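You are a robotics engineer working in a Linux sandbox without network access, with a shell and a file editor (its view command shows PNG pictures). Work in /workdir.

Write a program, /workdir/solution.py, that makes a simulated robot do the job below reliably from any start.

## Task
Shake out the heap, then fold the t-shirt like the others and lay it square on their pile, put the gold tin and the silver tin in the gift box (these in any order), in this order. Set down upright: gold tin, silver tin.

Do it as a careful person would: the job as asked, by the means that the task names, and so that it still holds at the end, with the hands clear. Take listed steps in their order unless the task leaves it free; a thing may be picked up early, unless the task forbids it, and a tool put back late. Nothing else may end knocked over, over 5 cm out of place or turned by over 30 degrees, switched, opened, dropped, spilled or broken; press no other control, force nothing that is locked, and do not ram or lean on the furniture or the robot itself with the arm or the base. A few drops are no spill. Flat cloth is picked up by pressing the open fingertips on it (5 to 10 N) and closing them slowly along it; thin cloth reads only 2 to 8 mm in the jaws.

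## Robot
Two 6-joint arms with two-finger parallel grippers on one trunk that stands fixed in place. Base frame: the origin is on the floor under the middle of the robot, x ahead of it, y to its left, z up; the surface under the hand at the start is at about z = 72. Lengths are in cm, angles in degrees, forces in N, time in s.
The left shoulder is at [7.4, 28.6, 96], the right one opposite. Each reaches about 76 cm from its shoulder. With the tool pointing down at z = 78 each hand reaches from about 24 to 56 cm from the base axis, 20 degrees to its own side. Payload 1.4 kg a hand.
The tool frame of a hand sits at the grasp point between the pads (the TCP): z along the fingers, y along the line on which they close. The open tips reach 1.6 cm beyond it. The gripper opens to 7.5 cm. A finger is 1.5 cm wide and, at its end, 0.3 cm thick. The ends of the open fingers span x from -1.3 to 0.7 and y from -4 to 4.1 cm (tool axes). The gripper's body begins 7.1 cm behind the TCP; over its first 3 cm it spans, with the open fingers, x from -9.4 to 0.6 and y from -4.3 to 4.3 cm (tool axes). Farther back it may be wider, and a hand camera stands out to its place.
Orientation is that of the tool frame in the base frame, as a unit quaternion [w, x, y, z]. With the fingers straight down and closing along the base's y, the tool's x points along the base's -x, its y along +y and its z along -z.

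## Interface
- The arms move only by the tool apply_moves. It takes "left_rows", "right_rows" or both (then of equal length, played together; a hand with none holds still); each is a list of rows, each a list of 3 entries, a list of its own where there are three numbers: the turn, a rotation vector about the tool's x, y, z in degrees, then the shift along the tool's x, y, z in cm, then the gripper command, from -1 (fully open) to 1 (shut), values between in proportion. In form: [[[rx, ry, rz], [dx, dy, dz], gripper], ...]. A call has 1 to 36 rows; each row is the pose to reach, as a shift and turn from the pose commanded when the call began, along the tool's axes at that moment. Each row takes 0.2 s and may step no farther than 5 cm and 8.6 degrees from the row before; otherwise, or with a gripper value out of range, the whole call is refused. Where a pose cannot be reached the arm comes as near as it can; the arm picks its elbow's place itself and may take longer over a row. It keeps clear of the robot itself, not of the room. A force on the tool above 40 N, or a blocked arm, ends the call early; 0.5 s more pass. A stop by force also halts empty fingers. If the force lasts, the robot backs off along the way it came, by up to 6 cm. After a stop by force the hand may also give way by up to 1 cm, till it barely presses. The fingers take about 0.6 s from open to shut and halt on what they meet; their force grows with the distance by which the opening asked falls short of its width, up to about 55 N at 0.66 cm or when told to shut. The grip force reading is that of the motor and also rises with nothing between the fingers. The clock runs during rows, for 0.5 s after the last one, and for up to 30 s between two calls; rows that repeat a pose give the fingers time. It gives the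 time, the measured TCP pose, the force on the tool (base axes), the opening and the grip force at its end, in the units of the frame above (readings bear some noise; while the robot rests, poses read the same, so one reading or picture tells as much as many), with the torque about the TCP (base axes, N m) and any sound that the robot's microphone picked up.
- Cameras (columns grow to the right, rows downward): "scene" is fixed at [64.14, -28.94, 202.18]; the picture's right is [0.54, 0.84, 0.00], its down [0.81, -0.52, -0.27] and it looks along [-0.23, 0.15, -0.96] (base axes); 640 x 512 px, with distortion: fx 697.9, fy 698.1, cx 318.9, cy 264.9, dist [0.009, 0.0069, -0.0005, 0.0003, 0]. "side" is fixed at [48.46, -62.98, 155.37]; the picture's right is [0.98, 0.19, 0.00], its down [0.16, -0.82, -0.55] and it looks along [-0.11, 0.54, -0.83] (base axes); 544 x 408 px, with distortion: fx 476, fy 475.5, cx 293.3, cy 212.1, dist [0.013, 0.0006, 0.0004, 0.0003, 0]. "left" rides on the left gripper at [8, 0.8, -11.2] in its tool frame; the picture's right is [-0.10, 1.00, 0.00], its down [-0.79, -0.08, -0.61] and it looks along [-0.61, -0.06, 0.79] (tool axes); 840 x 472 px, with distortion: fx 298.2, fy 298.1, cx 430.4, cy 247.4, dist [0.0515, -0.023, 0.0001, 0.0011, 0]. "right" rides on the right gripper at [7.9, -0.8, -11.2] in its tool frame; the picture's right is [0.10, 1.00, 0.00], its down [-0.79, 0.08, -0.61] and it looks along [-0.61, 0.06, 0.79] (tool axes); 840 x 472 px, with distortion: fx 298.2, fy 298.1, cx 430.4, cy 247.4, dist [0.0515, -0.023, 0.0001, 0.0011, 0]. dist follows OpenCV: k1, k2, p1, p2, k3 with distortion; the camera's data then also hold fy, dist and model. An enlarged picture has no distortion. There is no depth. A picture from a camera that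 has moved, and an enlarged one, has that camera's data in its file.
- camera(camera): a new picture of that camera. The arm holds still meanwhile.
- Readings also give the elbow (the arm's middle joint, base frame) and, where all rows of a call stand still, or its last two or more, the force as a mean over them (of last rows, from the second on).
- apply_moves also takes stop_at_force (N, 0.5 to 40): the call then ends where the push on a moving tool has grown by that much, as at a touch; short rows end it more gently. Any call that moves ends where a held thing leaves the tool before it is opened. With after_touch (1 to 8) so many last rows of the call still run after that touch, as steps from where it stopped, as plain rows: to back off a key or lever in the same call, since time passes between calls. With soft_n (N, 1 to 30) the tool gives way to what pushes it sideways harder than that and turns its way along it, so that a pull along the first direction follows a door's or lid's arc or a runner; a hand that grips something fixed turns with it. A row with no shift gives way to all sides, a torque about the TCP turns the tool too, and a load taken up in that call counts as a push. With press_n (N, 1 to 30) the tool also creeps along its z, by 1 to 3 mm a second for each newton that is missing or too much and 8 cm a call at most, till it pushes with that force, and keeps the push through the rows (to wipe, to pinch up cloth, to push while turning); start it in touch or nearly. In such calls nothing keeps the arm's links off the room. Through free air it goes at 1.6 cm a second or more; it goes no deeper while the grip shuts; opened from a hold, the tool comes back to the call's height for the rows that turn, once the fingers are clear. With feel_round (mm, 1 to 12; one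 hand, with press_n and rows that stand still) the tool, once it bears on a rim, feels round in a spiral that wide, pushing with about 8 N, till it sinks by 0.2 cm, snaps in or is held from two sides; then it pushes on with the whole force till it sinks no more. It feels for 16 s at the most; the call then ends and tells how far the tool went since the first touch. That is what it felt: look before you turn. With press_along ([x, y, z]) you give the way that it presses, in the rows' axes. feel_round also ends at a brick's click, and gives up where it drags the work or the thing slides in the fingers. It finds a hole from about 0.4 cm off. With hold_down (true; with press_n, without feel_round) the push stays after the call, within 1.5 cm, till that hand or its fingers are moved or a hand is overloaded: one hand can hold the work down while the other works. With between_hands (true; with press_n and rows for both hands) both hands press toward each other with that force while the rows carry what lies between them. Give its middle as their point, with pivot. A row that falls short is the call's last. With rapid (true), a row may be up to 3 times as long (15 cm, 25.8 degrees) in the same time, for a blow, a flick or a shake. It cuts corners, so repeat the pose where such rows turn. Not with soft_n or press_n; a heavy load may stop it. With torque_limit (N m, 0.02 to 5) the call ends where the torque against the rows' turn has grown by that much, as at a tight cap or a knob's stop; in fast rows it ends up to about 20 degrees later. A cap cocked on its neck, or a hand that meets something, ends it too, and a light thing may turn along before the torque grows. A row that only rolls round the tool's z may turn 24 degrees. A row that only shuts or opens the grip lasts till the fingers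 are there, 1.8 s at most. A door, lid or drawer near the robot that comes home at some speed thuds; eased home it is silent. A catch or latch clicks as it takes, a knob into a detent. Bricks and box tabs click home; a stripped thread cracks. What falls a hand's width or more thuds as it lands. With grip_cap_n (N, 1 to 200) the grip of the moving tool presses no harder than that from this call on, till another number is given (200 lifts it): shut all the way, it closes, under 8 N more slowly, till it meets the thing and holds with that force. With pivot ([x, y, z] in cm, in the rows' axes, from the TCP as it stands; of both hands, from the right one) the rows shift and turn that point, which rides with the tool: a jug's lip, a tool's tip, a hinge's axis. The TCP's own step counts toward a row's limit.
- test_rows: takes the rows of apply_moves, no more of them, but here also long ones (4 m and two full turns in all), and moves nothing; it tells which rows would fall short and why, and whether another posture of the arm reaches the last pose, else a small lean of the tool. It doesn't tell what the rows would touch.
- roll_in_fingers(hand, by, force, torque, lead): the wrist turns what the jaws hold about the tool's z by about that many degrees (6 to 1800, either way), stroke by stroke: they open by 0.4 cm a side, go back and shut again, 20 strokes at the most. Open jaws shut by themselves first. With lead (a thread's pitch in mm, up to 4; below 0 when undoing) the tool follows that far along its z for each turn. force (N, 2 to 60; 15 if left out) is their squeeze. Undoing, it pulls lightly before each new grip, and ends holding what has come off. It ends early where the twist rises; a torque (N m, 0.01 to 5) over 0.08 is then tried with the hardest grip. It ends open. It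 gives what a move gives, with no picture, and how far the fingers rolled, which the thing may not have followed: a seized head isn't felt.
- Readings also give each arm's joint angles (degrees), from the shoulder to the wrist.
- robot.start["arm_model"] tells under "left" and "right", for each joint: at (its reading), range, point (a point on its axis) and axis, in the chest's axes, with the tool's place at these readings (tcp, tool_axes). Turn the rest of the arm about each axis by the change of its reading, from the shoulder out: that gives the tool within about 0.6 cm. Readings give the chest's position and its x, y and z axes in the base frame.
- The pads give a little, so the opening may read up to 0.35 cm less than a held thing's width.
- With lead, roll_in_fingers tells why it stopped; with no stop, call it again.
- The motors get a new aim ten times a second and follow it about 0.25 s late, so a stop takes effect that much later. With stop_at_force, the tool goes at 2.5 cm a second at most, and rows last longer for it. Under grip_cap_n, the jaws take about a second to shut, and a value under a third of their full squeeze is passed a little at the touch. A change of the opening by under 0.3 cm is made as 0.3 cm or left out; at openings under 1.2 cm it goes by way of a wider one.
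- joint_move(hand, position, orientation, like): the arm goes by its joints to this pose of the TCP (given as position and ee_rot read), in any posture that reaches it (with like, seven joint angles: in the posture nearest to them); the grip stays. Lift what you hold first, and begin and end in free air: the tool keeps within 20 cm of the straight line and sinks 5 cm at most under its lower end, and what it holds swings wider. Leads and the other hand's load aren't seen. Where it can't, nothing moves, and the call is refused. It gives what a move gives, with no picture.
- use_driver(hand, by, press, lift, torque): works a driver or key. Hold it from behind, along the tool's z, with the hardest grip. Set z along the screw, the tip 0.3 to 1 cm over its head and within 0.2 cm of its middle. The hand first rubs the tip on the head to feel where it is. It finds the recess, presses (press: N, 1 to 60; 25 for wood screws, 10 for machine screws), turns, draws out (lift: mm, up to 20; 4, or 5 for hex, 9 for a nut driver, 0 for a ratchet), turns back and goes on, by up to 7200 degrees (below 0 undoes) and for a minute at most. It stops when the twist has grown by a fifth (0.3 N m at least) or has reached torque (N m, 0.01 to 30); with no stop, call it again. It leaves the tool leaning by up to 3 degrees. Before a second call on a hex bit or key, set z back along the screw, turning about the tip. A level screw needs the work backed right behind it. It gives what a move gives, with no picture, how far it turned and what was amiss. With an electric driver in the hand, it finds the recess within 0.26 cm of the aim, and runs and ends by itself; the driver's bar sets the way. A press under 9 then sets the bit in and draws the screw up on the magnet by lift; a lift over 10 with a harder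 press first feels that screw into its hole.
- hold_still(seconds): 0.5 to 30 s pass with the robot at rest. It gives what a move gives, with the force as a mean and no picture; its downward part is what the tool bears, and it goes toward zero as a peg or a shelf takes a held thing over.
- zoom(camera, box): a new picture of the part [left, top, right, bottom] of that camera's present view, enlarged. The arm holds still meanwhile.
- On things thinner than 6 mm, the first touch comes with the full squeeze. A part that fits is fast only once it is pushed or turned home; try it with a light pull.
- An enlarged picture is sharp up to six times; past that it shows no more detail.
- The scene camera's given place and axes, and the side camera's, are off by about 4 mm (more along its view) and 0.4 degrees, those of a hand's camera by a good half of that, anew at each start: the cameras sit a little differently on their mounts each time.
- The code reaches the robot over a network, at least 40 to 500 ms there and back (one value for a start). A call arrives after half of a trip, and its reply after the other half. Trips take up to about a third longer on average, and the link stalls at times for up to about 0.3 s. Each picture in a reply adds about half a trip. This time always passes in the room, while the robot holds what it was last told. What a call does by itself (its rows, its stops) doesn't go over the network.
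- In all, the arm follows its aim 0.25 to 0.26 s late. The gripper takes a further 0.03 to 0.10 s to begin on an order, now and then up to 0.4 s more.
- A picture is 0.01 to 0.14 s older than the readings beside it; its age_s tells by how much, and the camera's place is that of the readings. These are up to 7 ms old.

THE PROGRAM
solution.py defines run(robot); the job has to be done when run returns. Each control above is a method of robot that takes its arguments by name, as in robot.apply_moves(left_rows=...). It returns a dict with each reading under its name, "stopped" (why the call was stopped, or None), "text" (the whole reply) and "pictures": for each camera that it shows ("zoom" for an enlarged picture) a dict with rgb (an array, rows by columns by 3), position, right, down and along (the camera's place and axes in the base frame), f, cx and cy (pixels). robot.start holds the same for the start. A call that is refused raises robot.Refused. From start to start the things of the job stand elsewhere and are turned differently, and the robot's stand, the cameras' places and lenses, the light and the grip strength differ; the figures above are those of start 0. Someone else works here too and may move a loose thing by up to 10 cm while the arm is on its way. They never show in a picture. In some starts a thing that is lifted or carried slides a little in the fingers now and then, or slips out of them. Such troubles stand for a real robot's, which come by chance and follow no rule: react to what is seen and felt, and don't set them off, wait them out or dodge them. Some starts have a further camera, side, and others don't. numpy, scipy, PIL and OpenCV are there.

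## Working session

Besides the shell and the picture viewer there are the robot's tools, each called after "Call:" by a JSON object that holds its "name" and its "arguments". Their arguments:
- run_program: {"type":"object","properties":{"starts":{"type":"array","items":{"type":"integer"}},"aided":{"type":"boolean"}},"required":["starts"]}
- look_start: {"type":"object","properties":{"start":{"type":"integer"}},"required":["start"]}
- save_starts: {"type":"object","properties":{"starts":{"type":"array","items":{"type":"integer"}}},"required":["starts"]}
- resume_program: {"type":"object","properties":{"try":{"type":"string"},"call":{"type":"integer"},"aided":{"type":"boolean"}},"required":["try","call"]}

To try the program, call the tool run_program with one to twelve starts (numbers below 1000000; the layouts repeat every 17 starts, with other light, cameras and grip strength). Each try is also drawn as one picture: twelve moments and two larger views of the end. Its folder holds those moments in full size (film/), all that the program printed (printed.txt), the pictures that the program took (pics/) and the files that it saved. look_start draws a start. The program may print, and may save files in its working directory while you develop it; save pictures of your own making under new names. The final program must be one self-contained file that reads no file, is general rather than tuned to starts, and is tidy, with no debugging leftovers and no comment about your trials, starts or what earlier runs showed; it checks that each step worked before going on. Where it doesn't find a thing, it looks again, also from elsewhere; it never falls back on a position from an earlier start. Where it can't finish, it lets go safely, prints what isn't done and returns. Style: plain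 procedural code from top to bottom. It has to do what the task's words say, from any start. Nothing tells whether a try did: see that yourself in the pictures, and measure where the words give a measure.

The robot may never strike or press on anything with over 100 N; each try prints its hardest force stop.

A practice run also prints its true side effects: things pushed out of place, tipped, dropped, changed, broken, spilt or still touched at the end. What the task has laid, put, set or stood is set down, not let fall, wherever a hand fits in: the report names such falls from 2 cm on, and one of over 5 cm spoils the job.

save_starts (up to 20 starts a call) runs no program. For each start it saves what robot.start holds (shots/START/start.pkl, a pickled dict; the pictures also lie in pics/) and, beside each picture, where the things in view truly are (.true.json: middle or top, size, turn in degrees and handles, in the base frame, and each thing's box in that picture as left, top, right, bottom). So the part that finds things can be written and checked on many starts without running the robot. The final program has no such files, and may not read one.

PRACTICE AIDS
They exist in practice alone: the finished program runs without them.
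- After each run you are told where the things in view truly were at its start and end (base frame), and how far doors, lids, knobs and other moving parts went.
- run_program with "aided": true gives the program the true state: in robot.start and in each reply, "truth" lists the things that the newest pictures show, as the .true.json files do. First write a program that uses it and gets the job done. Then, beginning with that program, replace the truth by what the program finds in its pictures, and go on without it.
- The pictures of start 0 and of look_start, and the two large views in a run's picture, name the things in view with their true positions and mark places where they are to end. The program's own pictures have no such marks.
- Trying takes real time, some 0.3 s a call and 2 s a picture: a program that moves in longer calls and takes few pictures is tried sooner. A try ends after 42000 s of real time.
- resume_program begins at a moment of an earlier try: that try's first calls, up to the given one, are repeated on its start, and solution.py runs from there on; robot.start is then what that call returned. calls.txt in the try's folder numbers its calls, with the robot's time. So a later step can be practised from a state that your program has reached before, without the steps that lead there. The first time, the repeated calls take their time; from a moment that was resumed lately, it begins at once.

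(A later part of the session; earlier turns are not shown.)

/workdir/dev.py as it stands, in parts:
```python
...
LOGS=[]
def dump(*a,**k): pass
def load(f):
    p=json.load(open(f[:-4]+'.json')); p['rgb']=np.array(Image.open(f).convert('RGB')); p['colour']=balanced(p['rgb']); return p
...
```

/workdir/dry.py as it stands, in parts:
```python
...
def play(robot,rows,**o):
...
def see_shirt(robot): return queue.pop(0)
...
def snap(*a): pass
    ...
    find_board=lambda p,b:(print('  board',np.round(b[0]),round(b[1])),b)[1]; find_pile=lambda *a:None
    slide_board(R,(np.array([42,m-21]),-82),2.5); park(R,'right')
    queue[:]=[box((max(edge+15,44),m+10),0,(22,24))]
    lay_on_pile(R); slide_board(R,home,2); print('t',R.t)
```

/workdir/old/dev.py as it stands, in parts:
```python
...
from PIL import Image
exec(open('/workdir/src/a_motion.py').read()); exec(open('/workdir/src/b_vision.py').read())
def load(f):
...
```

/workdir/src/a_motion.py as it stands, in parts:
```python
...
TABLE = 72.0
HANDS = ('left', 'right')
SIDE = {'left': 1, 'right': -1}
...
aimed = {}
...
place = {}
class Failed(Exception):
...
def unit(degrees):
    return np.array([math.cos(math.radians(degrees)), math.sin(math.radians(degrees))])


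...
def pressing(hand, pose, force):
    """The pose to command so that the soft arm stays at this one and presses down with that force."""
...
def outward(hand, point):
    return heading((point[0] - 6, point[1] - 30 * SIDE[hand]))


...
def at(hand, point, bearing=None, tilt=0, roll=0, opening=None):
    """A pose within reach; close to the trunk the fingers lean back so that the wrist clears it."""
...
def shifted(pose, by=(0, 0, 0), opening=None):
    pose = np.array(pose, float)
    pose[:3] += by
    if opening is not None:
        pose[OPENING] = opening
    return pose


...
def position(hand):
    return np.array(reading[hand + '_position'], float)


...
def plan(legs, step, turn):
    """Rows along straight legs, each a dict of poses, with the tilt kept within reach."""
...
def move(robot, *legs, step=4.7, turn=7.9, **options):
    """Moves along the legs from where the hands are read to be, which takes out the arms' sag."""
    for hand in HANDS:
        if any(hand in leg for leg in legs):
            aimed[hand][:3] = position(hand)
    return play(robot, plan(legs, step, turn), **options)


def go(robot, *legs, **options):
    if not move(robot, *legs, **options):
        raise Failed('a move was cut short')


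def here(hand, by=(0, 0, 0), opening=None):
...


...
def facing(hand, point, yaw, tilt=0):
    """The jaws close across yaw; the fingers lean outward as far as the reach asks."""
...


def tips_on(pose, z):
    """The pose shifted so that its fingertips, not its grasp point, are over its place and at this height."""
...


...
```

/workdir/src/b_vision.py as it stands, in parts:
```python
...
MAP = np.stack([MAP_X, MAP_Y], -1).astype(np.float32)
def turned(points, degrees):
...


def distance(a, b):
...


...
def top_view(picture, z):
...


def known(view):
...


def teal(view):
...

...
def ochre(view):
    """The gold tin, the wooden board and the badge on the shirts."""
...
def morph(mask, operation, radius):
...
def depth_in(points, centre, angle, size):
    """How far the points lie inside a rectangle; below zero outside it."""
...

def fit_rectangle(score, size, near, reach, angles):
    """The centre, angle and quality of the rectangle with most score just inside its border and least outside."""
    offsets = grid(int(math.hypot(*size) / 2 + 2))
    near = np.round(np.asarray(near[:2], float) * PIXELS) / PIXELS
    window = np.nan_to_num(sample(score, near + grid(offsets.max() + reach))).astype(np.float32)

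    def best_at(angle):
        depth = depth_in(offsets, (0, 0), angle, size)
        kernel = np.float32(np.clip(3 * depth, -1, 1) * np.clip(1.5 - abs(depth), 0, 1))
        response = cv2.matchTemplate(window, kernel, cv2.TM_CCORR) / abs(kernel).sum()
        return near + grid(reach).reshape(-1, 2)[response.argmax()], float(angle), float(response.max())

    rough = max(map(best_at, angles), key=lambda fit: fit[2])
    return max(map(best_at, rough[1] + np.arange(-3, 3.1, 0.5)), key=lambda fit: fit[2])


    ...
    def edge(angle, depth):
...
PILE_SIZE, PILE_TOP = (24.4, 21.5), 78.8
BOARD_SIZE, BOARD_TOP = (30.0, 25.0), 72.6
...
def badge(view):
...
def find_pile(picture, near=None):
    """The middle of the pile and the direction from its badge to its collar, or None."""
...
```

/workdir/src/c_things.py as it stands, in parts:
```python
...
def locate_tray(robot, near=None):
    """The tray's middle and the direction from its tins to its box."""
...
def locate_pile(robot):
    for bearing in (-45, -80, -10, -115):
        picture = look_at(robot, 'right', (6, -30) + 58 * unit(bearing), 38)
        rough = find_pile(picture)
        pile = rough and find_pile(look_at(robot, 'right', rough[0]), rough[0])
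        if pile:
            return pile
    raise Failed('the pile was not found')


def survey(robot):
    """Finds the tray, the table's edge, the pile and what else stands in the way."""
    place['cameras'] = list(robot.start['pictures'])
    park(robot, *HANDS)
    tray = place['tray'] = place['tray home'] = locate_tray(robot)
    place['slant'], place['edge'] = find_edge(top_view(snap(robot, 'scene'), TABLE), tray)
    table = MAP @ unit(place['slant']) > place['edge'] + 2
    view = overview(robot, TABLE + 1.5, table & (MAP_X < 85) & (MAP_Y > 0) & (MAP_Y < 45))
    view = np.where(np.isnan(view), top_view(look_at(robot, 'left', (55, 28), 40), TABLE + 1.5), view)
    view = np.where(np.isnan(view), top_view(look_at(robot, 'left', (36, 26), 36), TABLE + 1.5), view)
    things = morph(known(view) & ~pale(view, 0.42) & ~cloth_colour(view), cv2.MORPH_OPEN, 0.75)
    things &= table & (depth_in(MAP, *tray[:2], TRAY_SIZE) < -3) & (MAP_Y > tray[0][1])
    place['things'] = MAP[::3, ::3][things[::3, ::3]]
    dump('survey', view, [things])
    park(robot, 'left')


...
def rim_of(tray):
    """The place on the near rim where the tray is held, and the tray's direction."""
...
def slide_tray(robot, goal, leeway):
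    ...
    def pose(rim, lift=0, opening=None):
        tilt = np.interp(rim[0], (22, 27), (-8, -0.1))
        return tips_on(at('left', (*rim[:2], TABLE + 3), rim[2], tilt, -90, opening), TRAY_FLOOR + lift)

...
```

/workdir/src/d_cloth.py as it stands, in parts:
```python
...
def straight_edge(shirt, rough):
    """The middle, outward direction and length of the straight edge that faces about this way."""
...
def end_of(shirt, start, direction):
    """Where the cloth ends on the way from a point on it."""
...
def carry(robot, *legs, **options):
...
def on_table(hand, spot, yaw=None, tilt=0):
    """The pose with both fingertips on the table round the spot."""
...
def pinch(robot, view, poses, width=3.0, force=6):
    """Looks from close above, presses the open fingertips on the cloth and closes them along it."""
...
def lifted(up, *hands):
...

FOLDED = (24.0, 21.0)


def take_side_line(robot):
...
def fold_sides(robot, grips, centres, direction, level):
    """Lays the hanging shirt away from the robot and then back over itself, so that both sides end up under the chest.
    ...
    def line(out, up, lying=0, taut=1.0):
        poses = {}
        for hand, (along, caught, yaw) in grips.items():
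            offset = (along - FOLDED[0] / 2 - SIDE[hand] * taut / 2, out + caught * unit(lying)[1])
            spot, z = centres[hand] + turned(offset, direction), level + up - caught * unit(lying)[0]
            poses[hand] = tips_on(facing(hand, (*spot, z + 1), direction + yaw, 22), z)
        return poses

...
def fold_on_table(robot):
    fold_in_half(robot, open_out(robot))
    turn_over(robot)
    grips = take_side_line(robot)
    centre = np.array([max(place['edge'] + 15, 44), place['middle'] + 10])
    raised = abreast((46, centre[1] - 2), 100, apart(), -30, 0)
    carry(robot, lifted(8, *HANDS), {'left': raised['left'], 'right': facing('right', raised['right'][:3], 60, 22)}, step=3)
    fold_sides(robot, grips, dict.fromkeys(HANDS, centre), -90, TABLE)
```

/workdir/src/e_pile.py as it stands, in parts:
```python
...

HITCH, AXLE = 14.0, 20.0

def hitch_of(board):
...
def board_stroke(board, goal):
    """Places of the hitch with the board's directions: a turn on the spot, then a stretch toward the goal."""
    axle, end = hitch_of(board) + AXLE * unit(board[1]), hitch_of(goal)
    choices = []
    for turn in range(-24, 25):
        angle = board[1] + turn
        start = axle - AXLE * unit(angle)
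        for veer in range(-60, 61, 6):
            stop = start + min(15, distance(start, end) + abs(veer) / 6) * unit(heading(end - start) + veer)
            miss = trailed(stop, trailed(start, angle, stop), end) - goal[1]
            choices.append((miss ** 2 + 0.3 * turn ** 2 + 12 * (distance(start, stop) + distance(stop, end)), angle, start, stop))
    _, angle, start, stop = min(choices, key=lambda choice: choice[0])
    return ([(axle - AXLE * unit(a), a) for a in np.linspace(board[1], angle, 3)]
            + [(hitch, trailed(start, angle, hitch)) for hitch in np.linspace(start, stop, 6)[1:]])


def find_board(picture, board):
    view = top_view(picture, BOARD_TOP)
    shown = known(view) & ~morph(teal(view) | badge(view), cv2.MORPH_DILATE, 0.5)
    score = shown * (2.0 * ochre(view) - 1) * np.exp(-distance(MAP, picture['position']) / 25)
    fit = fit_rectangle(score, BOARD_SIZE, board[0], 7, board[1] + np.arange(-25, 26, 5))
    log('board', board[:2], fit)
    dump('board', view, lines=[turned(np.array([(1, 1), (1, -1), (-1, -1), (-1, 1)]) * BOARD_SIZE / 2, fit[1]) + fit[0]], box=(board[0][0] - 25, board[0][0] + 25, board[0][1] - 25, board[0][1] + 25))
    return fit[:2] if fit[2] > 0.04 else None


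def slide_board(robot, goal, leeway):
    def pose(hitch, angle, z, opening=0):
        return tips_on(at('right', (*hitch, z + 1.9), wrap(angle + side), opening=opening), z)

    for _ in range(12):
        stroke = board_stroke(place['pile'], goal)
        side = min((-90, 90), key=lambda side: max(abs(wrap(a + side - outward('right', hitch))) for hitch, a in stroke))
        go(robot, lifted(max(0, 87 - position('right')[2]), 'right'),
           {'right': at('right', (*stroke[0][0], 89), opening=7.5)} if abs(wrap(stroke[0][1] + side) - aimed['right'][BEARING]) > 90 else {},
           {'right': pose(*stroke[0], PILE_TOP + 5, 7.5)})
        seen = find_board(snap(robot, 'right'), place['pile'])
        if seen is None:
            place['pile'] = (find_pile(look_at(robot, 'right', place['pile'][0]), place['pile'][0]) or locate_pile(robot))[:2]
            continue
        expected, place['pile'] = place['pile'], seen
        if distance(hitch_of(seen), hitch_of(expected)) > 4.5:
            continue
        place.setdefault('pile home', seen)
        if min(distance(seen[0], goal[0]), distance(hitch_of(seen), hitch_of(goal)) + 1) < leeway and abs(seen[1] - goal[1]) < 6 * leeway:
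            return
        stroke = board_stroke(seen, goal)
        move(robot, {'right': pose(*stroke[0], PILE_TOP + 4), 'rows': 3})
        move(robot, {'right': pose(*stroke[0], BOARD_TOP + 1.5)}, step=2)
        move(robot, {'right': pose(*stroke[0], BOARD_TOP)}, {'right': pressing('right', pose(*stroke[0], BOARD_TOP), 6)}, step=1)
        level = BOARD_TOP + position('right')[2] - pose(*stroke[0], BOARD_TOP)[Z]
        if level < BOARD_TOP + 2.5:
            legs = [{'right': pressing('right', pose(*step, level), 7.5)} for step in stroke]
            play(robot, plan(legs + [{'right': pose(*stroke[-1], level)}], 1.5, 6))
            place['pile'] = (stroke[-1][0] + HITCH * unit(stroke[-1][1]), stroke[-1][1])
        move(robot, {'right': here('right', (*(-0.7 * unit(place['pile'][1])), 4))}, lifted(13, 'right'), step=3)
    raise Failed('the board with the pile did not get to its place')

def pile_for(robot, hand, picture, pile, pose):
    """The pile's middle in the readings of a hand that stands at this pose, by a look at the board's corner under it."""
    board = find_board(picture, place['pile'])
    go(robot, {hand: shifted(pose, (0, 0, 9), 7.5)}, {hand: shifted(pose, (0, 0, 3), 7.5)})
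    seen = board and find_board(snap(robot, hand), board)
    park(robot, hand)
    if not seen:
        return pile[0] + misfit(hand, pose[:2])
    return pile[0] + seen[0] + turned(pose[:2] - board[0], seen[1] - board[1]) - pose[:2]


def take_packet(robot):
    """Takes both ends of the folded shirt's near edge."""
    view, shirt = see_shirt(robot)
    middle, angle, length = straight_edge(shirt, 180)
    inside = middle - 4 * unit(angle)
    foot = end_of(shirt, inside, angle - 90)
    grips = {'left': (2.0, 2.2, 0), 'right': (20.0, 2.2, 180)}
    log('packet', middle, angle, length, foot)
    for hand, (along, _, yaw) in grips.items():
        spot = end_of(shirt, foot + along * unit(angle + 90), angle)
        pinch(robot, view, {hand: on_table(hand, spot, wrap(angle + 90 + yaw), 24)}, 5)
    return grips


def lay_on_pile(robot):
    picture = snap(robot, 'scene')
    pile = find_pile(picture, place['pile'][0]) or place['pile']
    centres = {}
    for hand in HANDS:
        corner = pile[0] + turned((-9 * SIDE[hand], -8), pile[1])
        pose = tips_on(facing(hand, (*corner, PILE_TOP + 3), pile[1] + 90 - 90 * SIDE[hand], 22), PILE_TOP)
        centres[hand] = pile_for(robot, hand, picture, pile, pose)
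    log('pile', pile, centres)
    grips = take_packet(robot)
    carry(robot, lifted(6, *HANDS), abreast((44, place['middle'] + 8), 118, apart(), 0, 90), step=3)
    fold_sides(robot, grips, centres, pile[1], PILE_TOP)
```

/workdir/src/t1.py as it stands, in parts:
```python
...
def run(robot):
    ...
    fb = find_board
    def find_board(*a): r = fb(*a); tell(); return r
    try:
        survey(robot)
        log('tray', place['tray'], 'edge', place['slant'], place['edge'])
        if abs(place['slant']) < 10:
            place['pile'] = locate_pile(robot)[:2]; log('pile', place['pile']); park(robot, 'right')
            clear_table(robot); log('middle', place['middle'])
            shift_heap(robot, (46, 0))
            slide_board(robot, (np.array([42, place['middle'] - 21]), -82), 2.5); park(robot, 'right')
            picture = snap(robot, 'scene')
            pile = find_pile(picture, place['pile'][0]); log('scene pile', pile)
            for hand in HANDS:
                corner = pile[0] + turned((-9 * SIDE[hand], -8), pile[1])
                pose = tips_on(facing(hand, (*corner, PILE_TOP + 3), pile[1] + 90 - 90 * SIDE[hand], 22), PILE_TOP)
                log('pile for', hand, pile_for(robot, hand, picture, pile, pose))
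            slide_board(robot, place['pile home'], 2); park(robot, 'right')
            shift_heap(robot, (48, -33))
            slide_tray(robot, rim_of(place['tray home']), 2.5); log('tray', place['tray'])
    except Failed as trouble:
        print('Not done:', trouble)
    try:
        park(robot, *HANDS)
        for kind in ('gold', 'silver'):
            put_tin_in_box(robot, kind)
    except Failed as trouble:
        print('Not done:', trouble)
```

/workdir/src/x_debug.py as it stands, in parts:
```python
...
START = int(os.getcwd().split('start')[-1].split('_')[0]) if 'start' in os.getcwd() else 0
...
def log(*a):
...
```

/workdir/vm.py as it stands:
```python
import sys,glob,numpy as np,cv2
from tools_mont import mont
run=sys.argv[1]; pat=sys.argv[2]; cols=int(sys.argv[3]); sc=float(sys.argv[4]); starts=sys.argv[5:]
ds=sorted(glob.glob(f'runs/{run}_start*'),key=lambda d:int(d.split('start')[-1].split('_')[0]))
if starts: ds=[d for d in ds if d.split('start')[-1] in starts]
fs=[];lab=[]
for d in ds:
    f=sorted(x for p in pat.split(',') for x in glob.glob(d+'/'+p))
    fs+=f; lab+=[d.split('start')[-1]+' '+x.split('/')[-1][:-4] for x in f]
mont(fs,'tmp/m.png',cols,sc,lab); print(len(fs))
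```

```bash
cd /workdir; cat > lg.sh <<'E'
#!/bin/bash
# lg.sh RUN START [from] [to]
awk -v a=${3:-0} -v b=${4:-9999} '/^[0-9]+ /{n=$1} n>=a&&n<=b' runs/$1_start$2/log.txt | sed -E 's/ scene \[\[.*/ scene/; s/<[a-z_<>]+//; s/ t=[0-9]+\/[0-9]+//; s/ (left|right) hand out of reach, approached as far as the arm can: row [0-9]+//; s/\|? ?stops so far.*N//' | grep -v "^    TEXT *$" | cut -c1-${W:-170}
E
chmod +x lg.sh; ./lg.sh 034 8 | grep -A62 -m1 slide_board | sed -E "s/TRUE.*(\('t board[^)]*\)).*/\1/"; echo == 11; ./lg.sh 034 11 | grep -A8 -m1 slide_board;  echo == 12; ./lg.sh 034 12 16 46 | grep -v "let_go\|park"; python3 vm.py 034 'v_*board.png' 9 0.9 8 11
```

```text
31 slide_board r 32.8,-81.1,85.4,-94,36,0 e-0.1,-0.0,0.6 1° F-2,3,-1 w7.49
32 slide_board right
board [[46.8, -83.0], -4.0] [[46.0, -84.2], -2.5, 0.06]
TRUE [['shirt 2', [46.0, -79.8], -92.0], ['shirt 1', [46.4, -79.3], -90.0], ['shirt 0', [45.8, -80.2], -93.0], ['t board', [46.0, -79.9], -92.0]]
33 slide_board r 32.1,-82.7,84.4,-92,38,0 e0.6,-0.1,0.7 1° F0,-1,0 w0.00
34 slide_board r 32.1,-82.7,75.7,-92,36,0 e-0.3,-0.4,1.1 2° F-1,2,2 w0.00
35 slide_board r 30.6,-80.1,70.5,-92,29,0 e0.9,-3.5,4.7 9° F-3,4,17 w0.00
36 slide_board r 40.2,-68.5,75.5,-141,0,0 e0.3,-0.4,-0.6 3° F-2,2,1 w0.00
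37 slide_board r 40.5,-68.9,87.8,-141,0,0 e-0.2,0.5,-0.4 2° F-1,4,-0 w0.00
38 slide_board r 40.2,-68.5,85.7,39,0,0 e-0.2,0.3,-1.2 1° F2,-2,-0 w7.49
39 slide_board right
board [[48.9, -79.4], -51.49] [[53.8, -75.0], -23.49, 0.19]
TRUE [['shirt 2', [55.1, -74.0], -110.0], ['shirt 1', [54.5, -73.5], -110.0], ['shirt 0', [53.8, -73.6], -113.0], ['t board', [53.8, -73.5], -111.0]]
40 slide_board r 41.0,-69.3,84.7,67,-6,0 e0.0,0.4,-0.6 1° F2,-1,0 w0.00
41 slide_board r 40.9,-69.4,76.0,67,-2,0 e-0.0,-0.2,1.1 1° F-1,1,0 w0.00
42 slide_board r 39.7,-68.2,72.1,67,-6,0 e1.4,-1.5,2.7 4° F1,2,10 w0.00
43 slide_board r 39.7,-52.7,74.8,34,0,0 e0.3,-0.7,-0.4 2° F-0,0,-0 w0.00
44 slide_board r 39.9,-53.4,87.3,34,0,0 e-0.6,0.7,-0.9 1° F-2,1,-1 w0.00
45 slide_board r 39.7,-52.7,85.7,34,0,0 e0.3,-0.1,1.1 0° F0,-1,0 w7.49
46 slide_board right
board [[47.6, -64.3], -55.61] [[51.0, -65.8], -38.61, 0.15]
TRUE [['shirt 2', [51.9, -66.1], -127.0], ['shirt 1', [51.5, -64.9], -127.0], ['shirt 0', [50.7, -65.0], -129.0], ['t board', [50.7, -65.2], -128.0]]
47 slide_board r 40.1,-57.0,84.7,51,0,0 e0.0,0.4,0.2 1° F-2,1,-1 w0.00
48 slide_board r 40.1,-57.0,76.0,51,0,0 e0.4,-0.4,0.4 1° F1,0,1 w0.00
49 slide_board r 39.1,-56.4,72.9,51,-3,0 e1.0,-0.7,1.5 3° F2,0,10 w0.00
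50 slide_board r 39.0,-41.1,74.4,27,0,0 e0.8,-1.4,-0.3 4° F-0,-1,1 w0.00
51 slide_board r 39.8,-42.5,87.1,27,0,0 e-1.4,1.5,-1.2 1° F-0,0,-1 w0.00
52 slide_board r 39.0,-41.1,85.7,27,0,0 e-0.0,-0.0,0.9 1° F-2,0,0 w7.49
53 slide_board right
board [[45.3, -53.6], -62.97] [[48.5, -56.2], -50.97, 0.15]
TRUE [['shirt 2', [49.2, -57.2], -139.0], ['shirt 1', [49.0, -56.0], -139.0], ['shirt 0', [48.2, -56.0], -142.0], ['t board', [48.2, -56.0], -140.0]]
54 slide_board r 39.7,-45.4,84.7,39,0,0 e0.1,0.1,0.0 1° F-3,1,-1 w0.00
55 slide_board r 39.7,-45.4,76.0,39,0,0 e0.6,-0.2,0.3 1° F0,-0,1 w0.00
56 slide_board r 39.0,-45.1,73.3,39,-1,0 e0.6,-0.3,0.8 2° F0,0,8 w0.00
57 slide_board r 37.0,-30.3,74.2,24,0,0 e-0.0,-0.2,-0.6 1° F1,0,-1 w0.00
58 slide_board r 37.0,-30.5,86.6,24,0,0 e-0.6,0.2,-0.7 1° F1,-0,0 w0.00
59 slide_board r 37.0,-30.3,85.7,24,0,0 e-0.1,0.0,0.8 1° F-1,0,-0 w7.49
60 slide_board right
board [[42.7, -43.1], -65.77] [[45.8, -47.0], -58.77, 0.14]
TRUE [['shirt 2', [46.3, -48.5], -147.0], ['shirt 1', [46.3, -47.5], -147.0], ['shirt 0', [45.5, -47.3], -149.0], ['t board', [45.6, -47.2], -148.0]]
61 slide_board r 38.5,-35.0,85.7,31,0,0 e-0.0,-0.0,0.0 1° F-3,-1,0 w7.49
62 slide_board right
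board [[45.8, -47.0], -58.77] [[46.0, -47.2], -58.27, 0.15]
TRUE [['shirt 2', [46.3, -48.5], -147.0], ['shirt 1', [46.3, -47.5], -147.0], ['shirt 0', [45.5, -47.3], -149.0], ['t board', [45.6, -47.2], -148.0]]
63 slide_board r 38.6,-35.3,84.7,32,0,0 e0.2,0.1,0.0 0° F-2,0,0 w0.00
64 slide_board r 38.6,-35.3,76.0,32,0,0 e0.7,-0.0,0.2 1° F0,0,1 w0.00
65 slide_board r 38.2,-35.3,73.6,32,-1,0 e0.2,-0.0,0.5 1° F-0,2,7 w0.00
66 slide_board r 40.1,-24.1,74.1,16,0,0 e-0.5,-0.4,-0.4 1° F1,1,0 w0.00
67 slide_board r 39.6,-24.5,86.6,16,0,0 e-0.4,0.2,-0.8 1° F-1,-0,-1 w0.00
68 slide_board r 40.1,-24.1,85.7,16,0,0 e0.1,0.1,1.1 1° F-1,-1,1 w7.49
69 slide_board right
board [[43.8, -37.6], -74.48] [[46.2, -43.0], -61.48, 0.13]
TRUE [['shirt 2', [46.1, -45.2], -151.0], ['shirt 1', [46.1, -44.2], -151.0], ['shirt 0', [45.3, -44.0], -154.0], ['t board', [45.4, -43.8], -152.0]]
70 slide_board r 39.6,-30.7,85.7,29,0,0 e0.2,0.0,-0.7 1° F0,0,-0 w7.49
71 slide_board right
board [[46.2, -43.0], -61.48] [[46.0, -43.5], -61.98, 0.15]
TRUE [['shirt 2', [46.1, -45.2], -151.0], ['shirt 1', [46.1, -44.2], -151.0], ['shirt 0', [45.3, -44.0], -154.0], ['t board', [45.4, -43.8], -152.0]]
72 slide_board r 39.4,-31.1,84.7,28,0,0 e0.1,0.0,0.1 1° F1,0,0 w0.00
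73 slide_board r 39.4,-31.1,76.0,28,0,0 e0.5,-0.1,0.9 1° F1,0,1 w0.00
74 slide_board r 39.0,-31.2,73.5,28,-1,0 e0.2,0.0,0.5 1° F-1,1,5 w0.00
75 slide_board r 40.1,-24.1,74.0,19,0,0 e-0.6,-0.5,-0.0 2° F-2,-1,-0 w0.00
76 slide_board r 39.4,-24.6,87.0,19,0,0 e-0.2,0.4,-1.3 1° F0,0,-1 w0.00
77 slide_board r 40.1,-24.1,85.7,19,0,0 e0.1,0.1,0.9 0° F-2,-0,-1 w7.49
== 11
32 slide_board r 40.8,-76.6,85.4,-74,36,0 e0.0,-0.1,0.2 1° F-2,2,0 w7.49
33 slide_board right
board [[54.5, -73.5], 16.5] [[57.2, -80.5], 16.5, 0.07]
TRUE [['shirt 2', [56.3, -74.2], -77.0], ['shirt 1', [56.9, -73.0], -76.0], ['shirt 0', [56.5, -73.7], -79.0], ['t board', [56.3, -74.3], -77.0]]
34 slide_board r 43.5,-83.2,85.0,-74,54,0 e0.4,0.0,0.5 1° F0,-0,1 w7.49
35 slide_board right
board [[57.2, -80.5], 16.5] [[62.0, -82.2], 25.0, 0.05]
TRUE [['shirt 2', [56.3, -74.2], -77.0], ['shirt 1', [56.9, -73.0], -76.0], ['shirt 0', [56.5, -73.7], -79.0], ['t board', [56.3, -74.3], -77.0]]
36 slide_board r 48.7,-86.8,84.5,-65,76,0 e-0.8,0.1,-1.4 2° F-2,2,2 w7.49
== 12
16 slide_tray l 23.2,-1.8,81.3,-21,-6,-90 e0.4,-0.6,0.6 1° F-0,0,1 w7.49
    TEXT  (row 21: the arm would meet the robot's body; short by 0.4 cm and 0.0 degrees)
17 slide_tray left
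18 slide_tray l 23.2,-1.7,76.8,-20,-6,-90 e0.5,-0.7,5.0 1° F0,-0,0 w5.98
    TEXT  (row 1: the arm would meet the robot's body; short by 0.5 cm and 0.0 degrees)
19 slide_tray l 23.2,-1.7,74.8,-20,-6,-90 e0.5,-0.7,6.6 1° F-1,-0,1 w3.01
    TEXT  (row 1: the arm would meet the robot's body; short by 0.5 cm and 0.0 degrees)
23 locate_tray scene
tray [[35.5, -6.5], -21.0, 0.64] [61.0, 29.0, 0.0]
24 slide_tray l 23.2,-1.8,81.3,-21,-6,-90 e-0.1,0.0,1.2 0° F1,-1,1 w7.31
    TEXT  (row 21: the arm would meet the robot's body; short by 0.6 cm and 0.0 degrees)
25 slide_tray left
26 slide_tray l 23.1,-1.6,76.8,-20,-6,-90 e-0.1,-0.0,5.4 2° F0,-0,1 w5.98
    TEXT  (row 1: the arm would meet the robot's body; short by 0.6 cm and 0.0 degrees)
27 slide_tray l 23.1,-1.6,74.8,-20,-6,-90 e-0.1,0.0,6.8 1° F0,0,0 w3.01
    TEXT  (row 1: the arm would meet the robot's body; short by 0.4 cm and 0.0 degrees)
31 locate_tray scene
tray [[35.5, -6.5], -21.0, 0.64] [61.0, 29.0, 0.0]
32 slide_tray l 23.2,-1.8,81.3,-21,-6,-90 e-0.2,0.0,1.2 0° F-0,1,0 w7.31
    TEXT  (row 21: the arm would meet the robot's body; short by 0.6 cm and 0.0 degrees)
33 slide_tray left
34 slide_tray l 23.1,-1.6,76.8,-20,-6,-90 e-0.1,-0.1,5.7 1° F-0,0,1 w5.98
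    TEXT  (row 1: the arm would meet the robot's body; short by 0.6 cm and 1.0 degrees)
35 slide_tray l 23.1,-1.6,74.8,-20,-6,-90 e-0.2,-0.0,6.9 1° F1,-0,1 w3.01
    TEXT  (row 1: the arm would meet the robot's body; short by 0.4 cm and 0.0 degrees)
39 locate_tray scene
tray [[35.5, -6.5], -21.0, 0.64] [61.0, 29.0, 0.0]
40 slide_tray l 23.2,-1.8,81.3,-21,-6,-90 e-0.3,0.1,1.4 0° F0,0,-0 w7.31
    TEXT  (row 21: the arm would meet the robot's body; short by 0.9 cm and 0.0 degrees)
41 slide_tray left
42 slide_tray l 23.2,-1.5,76.8,-20,-6,-90 e-0.3,-0.1,5.8 1° F0,-0,1 w5.98
    TEXT  (row 1: the arm would meet the robot's body; short by 0.6 cm and 0.0 degrees)
43 slide_tray l 23.2,-1.5,74.8,-20,-6,-90 e-0.3,-0.1,7.1 1° F0,-0,1 w3.01
    TEXT  (row 1: the arm would meet the robot's body; short by 0.7 cm and 0.0 degrees)
24
```

View /workdir/tmp/m.png

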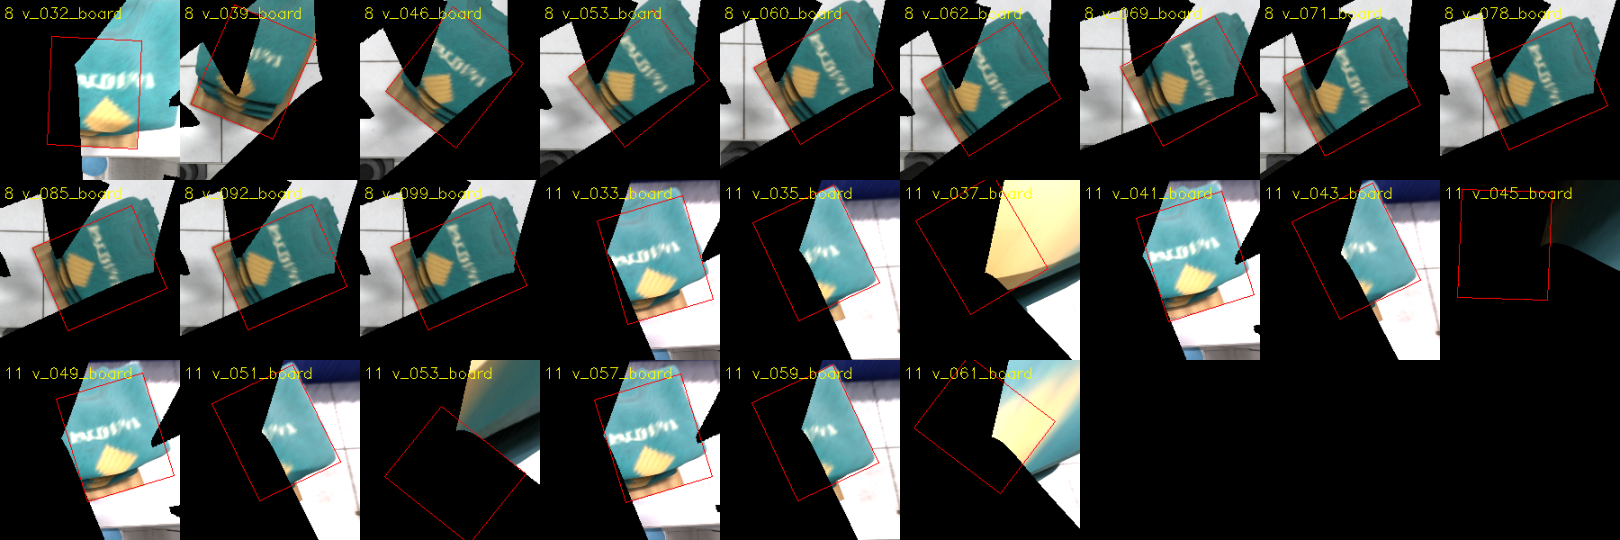

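```bash
cd /workdir
python3 - <<'E'
s=open('/workdir/src/b_vision.py').read()
s=s.replace("def fit_rectangle(score, size, near, reach, angles):","def fit_rectangle(score, size, near, reach, angles, band=1.5):")
s=s.replace("np.clip(1.5 - abs(depth), 0, 1))","np.clip(band - abs(depth), 0, 1) if band else depth > 0)")
s=s.replace('''"""The centre, angle and quality of the rectangle with most score just inside its border and least outside."""''','''"""The centre, angle and quality of the rectangle with most score inside and least outside its border.

    Only a band along the border counts; with none, the whole inside does.
    """''')
open('/workdir/src/b_vision.py','w').write(s)

s=open('/workdir/src/e_pile.py').read()
s=s.replace("HITCH, AXLE = 14.0, 20.0","HITCH, AXLE = 13.8, 35.0").replace("range(-24, 25)","range(-15, 16)").replace("min(15, distance","min(18, distance").replace("0.3 * turn ** 2","0.6 * turn ** 2")
a=s.index("def find_board"); b=s.index("def pile_for")
s=s[:a]+'''def find_board(picture, board):
    view = top_view(picture, BOARD_TOP)
    shown = known(view) & ~morph(teal(view) | badge(view), cv2.MORPH_DILATE, 0.5)
    shown &= depth_in(MAP, *board, BOARD_SIZE) > -9
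    score = shown * (2.0 * ochre(view) - 1) * np.exp(-distance(MAP, picture['position']) / 25)
    expected = 0.0002 * np.clip(depth_in(MAP, *board, BOARD_SIZE), -9, 9)
    fit = fit_rectangle(score + expected, BOARD_SIZE, board[0], 7, board[1] + np.arange(-25, 26, 5), None)
    log('board', board[:2], fit[:2], 100 * fit[2])
    dump('board', view, lines=[turned(np.array([(1, 1), (1, -1), (-1, -1), (-1, 1)]) * BOARD_SIZE / 2, fit[1]) + fit[0]], box=(board[0][0] - 25, board[0][0] + 25, board[0][1] - 25, board[0][1] + 25))
    return fit[:2] if fit[2] > 0.012 else None


def finger_at(hitch, angle, side, z):
    """The shut fingertip at the hitch, flat side to the pile and leaning away from it."""
    aslant = np.clip(outward('right', hitch) - angle, -50, 50)
    return tips_on(at('right', (*hitch, z + 1.7), angle + aslant, 19 / unit(aslant)[0], side - aslant, 0), z)


def drag_board(robot, stroke, side):
    start = finger_at(*stroke[0], side, BOARD_TOP)
    move(robot, {'right': shifted(start, (*-unit(stroke[0][1]), 8)), 'rows': 3})
    move(robot, {'right': shifted(start, (0, 0, 1.5))}, step=2)
    move(robot, {'right': start}, {'right': pressing('right', start, 4)}, step=1)
    level = BOARD_TOP + position('right')[2] - start[Z]
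    if level < BOARD_TOP + 2.5:
        poses = [finger_at(*step, side, level) for step in stroke]
        play(robot, plan([{'right': pressing('right', pose, 6)} for pose in poses], 1.5, 6))
        for _ in range(2):
            lag = np.clip(poses[-1][:2] - position('right')[:2], -4, 4)
            play(robot, plan([{'right': shifted(aimed['right'], (*lag, 0))}], 1.5, 6))
        play(robot, plan([{'right': poses[-1], 'rows': 3}], 1.5, 6))
        place['pile'] = (stroke[-1][0] + HITCH * unit(stroke[-1][1]), stroke[-1][1])
    move(robot, {'right': here('right', (*-unit(place['pile'][1]), 4))}, lifted(13, 'right'), step=3)


def slide_board(robot, goal, leeway):
    for _ in range(12):
        hitch, angle = hitch_of(place['pile']), place['pile'][1]
        bearing = outward('right', hitch)
        spot = hitch - max(3, distance(hitch, (6, -30)) - 47) * unit(bearing)
        go(robot, lifted(max(0, 87 - position('right')[2]), 'right'), {'right': at('right', (*spot, 87), opening=7.5)})
        seen = find_board(snap(robot, 'right'), place['pile'])
        if seen is None:
            place['pile'] = locate_pile(robot)
            continue
        place['pile'] = seen
        if distance(hitch_of(seen), hitch) > 5:
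            continue
        place.setdefault('pile home', seen)
        if distance(seen[0], goal[0]) < leeway and abs(seen[1] - goal[1]) < 4 * leeway:
            return
        stroke = board_stroke(seen, goal)
        side = min((-90, 90), key=lambda side: max(abs(a + side - outward('right', hitch)) for hitch, a in stroke))
        go(robot, {'right': shifted(finger_at(*stroke[0], side, PILE_TOP + 4), opening=7.5)})
        again = find_board(snap(robot, 'right'), seen) or seen
        nearer = np.clip((hitch_of(again) - hitch_of(seen)) @ unit(again[1]), -2, 2) * unit(seen[1])
        drag_board(robot, [(hitch + nearer, a) for hitch, a in stroke], side)
    raise Failed('the board with the pile did not get to its place')


'''+s[b:]
a=s.index("def take_packet")
s=s[:a]+'''def take_packet(robot):
    """Takes both ends of the folded shirt's near edge."""
    view, shirt = see_shirt(robot)
    middle, angle, length = straight_edge(shirt, ASLANT - 90)
    foot = end_of(shirt, middle - 4 * unit(angle), angle - 90)
    grips = {'left': (2.0, 2.2, 0), 'right': (20.0, 2.2, 0)}
    log('packet', middle, angle, length, foot)
    for hand in ('right', 'left'):
        spot = end_of(shirt, foot + grips[hand][0] * unit(angle + 90), angle)
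        yaw = max(angle + 90, outward(hand, spot) - 100)
        pinch(robot, view, {hand: on_table(hand, spot, yaw, 28 if hand == 'left' else 0)}, 5)
    return grips


def lay_on_pile(robot):
    picture = snap(robot, 'scene')
    pile = find_pile(picture, place['pile'][0]) or place['pile']
    centres = {}
    for hand in HANDS:
        corner = pile[0] + turned((-9 * SIDE[hand], -8), pile[1])
        centres[hand] = pile_for(robot, hand, picture, pile, tips_on(facing(hand, (*corner, PILE_TOP + 3), pile[1]), PILE_TOP))
    log('pile', pile, centres)
    grips = take_packet(robot)
    carry(robot, lifted(6, *HANDS), {hand: facing(hand, position(hand) + (6, 0, 40), ASLANT) for hand in HANDS}, step=3)
    fold_sides(robot, grips, centres, pile[1], PILE_TOP)
'''
open('/workdir/src/e_pile.py','w').write(s)

s=open('/workdir/src/d_cloth.py').read()
s=s.replace("FOLDED = (24.0, 21.0)\n","FOLDED = (24.0, 21.0)\nASLANT = -70  # the collar's direction at which both hands reach all of the folded shirt\n")
s=s.replace("dict.fromkeys(HANDS, centre), -90, TABLE)","dict.fromkeys(HANDS, centre), ASLANT, TABLE)").replace("max(place['edge'] + 15, 44)","max(place['edge'] + 16, 44)")
s=s.replace("direction + yaw, 22), z)","direction + yaw, 26 if hand == 'left' else 0), z)")
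open('/workdir/src/d_cloth.py','w').write(s)

s=open('/workdir/src/c_things.py').read()
s=s.replace("            return pile\n","            return pile[:2]\n")
s=s.replace("""        tilt = np.interp(rim[0], (22, 27), (-8, -0.1))
        return tips_on(at('left', (*rim[:2], TABLE + 3), rim[2], tilt""","""        tilt = np.interp(rim[0], (20, 28), (-16, -0.1))
        return tips_on(at('left', (*rim[:2], TABLE + 3), max(rim[2], -9), tilt""")
s=s.replace("    tray = place['tray'] = place['tray home'] = locate_tray(robot)\n","    tray = place['tray'] = locate_tray(robot)\n    place['tray home'] = rim_of((tray[0], max(tray[1], -9)))\n")
open('/workdir/src/c_things.py','w').write(s)
for f in ('src/t1.py','dry.py'):
    s=open('/workdir/'+f).read()
    s=s.replace("rim_of(place['tray home'])","place['tray home']").replace("np.array([42, place['middle'] - 21]), -82), 2.5)","np.array([44, place['middle'] - 22]), -65), 3)").replace("np.array([42,m-21]),-82),2.5)","np.array([44,m-22]),-65),3)")
    s=s.replace("pile[1] + 90 - 90 * SIDE[hand], 22)","pile[1])").replace("box((max(edge+15,44),m+10),0,","box((max(edge+16,44),m+10),20,")
    s=s.replace("""    except Failed as trouble:
        print('Not done:', trouble)
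    try:
""","")
    open('/workdir/'+f,'w').write(s)
E
python3 dry.py | uniq | awk '/^  board/{printf "%s", $0; next}{print}' | grep -v "^\[" ; python3 - <<'E'
exec(open('/workdir/dev.py').read())
for n,b in((8,((46.8,-83),-4)),(11,((54.5,-73.5),16.5))):
    f=sorted(glob.glob(f'runs/034_start{n}/pics/0[34]*_right.png'))[0]
    find_board(load(f),(np.array(b[0]),b[1])); print(LOGS[-1])
E
```

```text
--- 33.7 -17
t 167.4
--- 18.7 -10
t 169.6
--- 28.5 -13
t 168.19999999999996
--- pile 33.7 -17
  board [ 56. -74.] 13  board [ 47. -62.] -17  board [ 44. -47.] -46  board [ 45. -39.] -61pinch:133 CLEAR 2.0 [ 36.  -1.  79. -70.  28.   0.   8.] [ 42. -18.  76. -70.   0.   0.   0.]
pinch:138 CLEAR 1.9 [ 36.  -1.  77. -70.  28.   0.   6.] [ 42. -18.  76. -70.   0.   0.   0.]
pinch:139 CLEAR 2.2 [ 36.  -1.  76. -70.  28.   0.   0.] [ 42. -18.  76. -70.   0.   0.   0.]
lay_on_pile:131 CLEAR 1.1 [ 38.  -1.  94. -61.  35. -10.   0.] [ 44. -18.  94. -42.  13. -29.   0.]
  board [ 45. -39.] -61  board [ 46. -54.] -34  board [ 53. -67.] -6  board [ 56. -74.] 14t 178.0
--- pile 18.7 -10
  board [ 39. -78.] -20  board [ 49. -68.] -56  board [ 50. -51.] -76  board [ 43. -34.] -71pinch:133 CLEAR 2.1 [ 30.   6.  79. -70.  28.   0.   8.] [ 36. -11.  76. -68.   0.   0.   0.]
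pinch:138 CLEAR 2.1 [ 30.   6.  77. -70.  28.   0.   6.] [ 36. -11.  76. -68.   0.   0.   0.]
pinch:139 CLEAR 2.3 [ 30.   6.  76. -70.  28.   0.   0.] [ 36. -11.  76. -68.   0.   0.   0.]
lay_on_pile:131 CLEAR 0.8 [ 32.   6.  94. -60.  32. -11.   0.] [ 38. -11.  94. -36.  12. -32.   0.]
  board [ 43. -34.] -71  board [ 50. -51.] -77  board [ 48. -67.] -55  board [ 39. -77.] -20t 177.6
--- pile 28.5 -17
  board [ 46 -82] 0  board [ 49. -69.] -35  board [ 48. -53.] -60  board [ 44. -39.] -66pinch:133 CLEAR 2.0 [ 30.  -1.  79. -70.  28.   0.   8.] [ 37. -18.  76. -70.   0.   0.   0.]
pinch:138 CLEAR 1.9 [ 30.  -1.  77. -70.  28.   0.   6.] [ 37. -18.  76. -70.   0.   0.   0.]
pinch:139 CLEAR 2.2 [ 30.  -1.  76. -70.  28.   0.   0.] [ 37. -18.  76. -70.   0.   0.   0.]
lay_on_pile:131 CLEAR 0.9 [ 32.  -1.  94. -62.  33.  -8.   0.] [ 39. -18.  94. -41.  12. -29.   0.]
  board [ 44. -39.] -66  board [ 49. -56.] -57  board [ 50. -70.] -29  board [ 46. -82.] 2t 177.2
--- pile 23 -10
  board [ 46 -60] -21  board [ 45. -45.] -51  board [ 44. -32.] -65pinch:133 CLEAR 2.1 [ 30.   6.  79. -70.  28.   0.   8.] [ 36. -11.  76. -68.   0.   0.   0.]
pinch:138 CLEAR 2.1 [ 30.   6.  77. -70.  28.   0.   6.] [ 36. -11.  76. -68.   0.   0.   0.]
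pinch:139 CLEAR 2.3 [ 30.   6.  76. -70.  28.   0.   0.] [ 36. -11.  76. -68.   0.   0.   0.]
lay_on_pile:131 CLEAR 0.8 [ 32.   6.  94. -60.  32. -11.   0.] [ 38. -11.  94. -36.  12. -32.   0.]
  board [ 44. -32.] -65  board [ 46. -48.] -46  board [ 46. -60.] -19t 136.40000000000003
('board', (array([ 46.8, -83. ]), -4), (array([ 46., -84.]), -2.0), 0.06762196426279843)
('board', (array([ 54.5, -73.5]), 16.5), (array([ 55., -73.]), 17.0), 1.1465644463896751)
```

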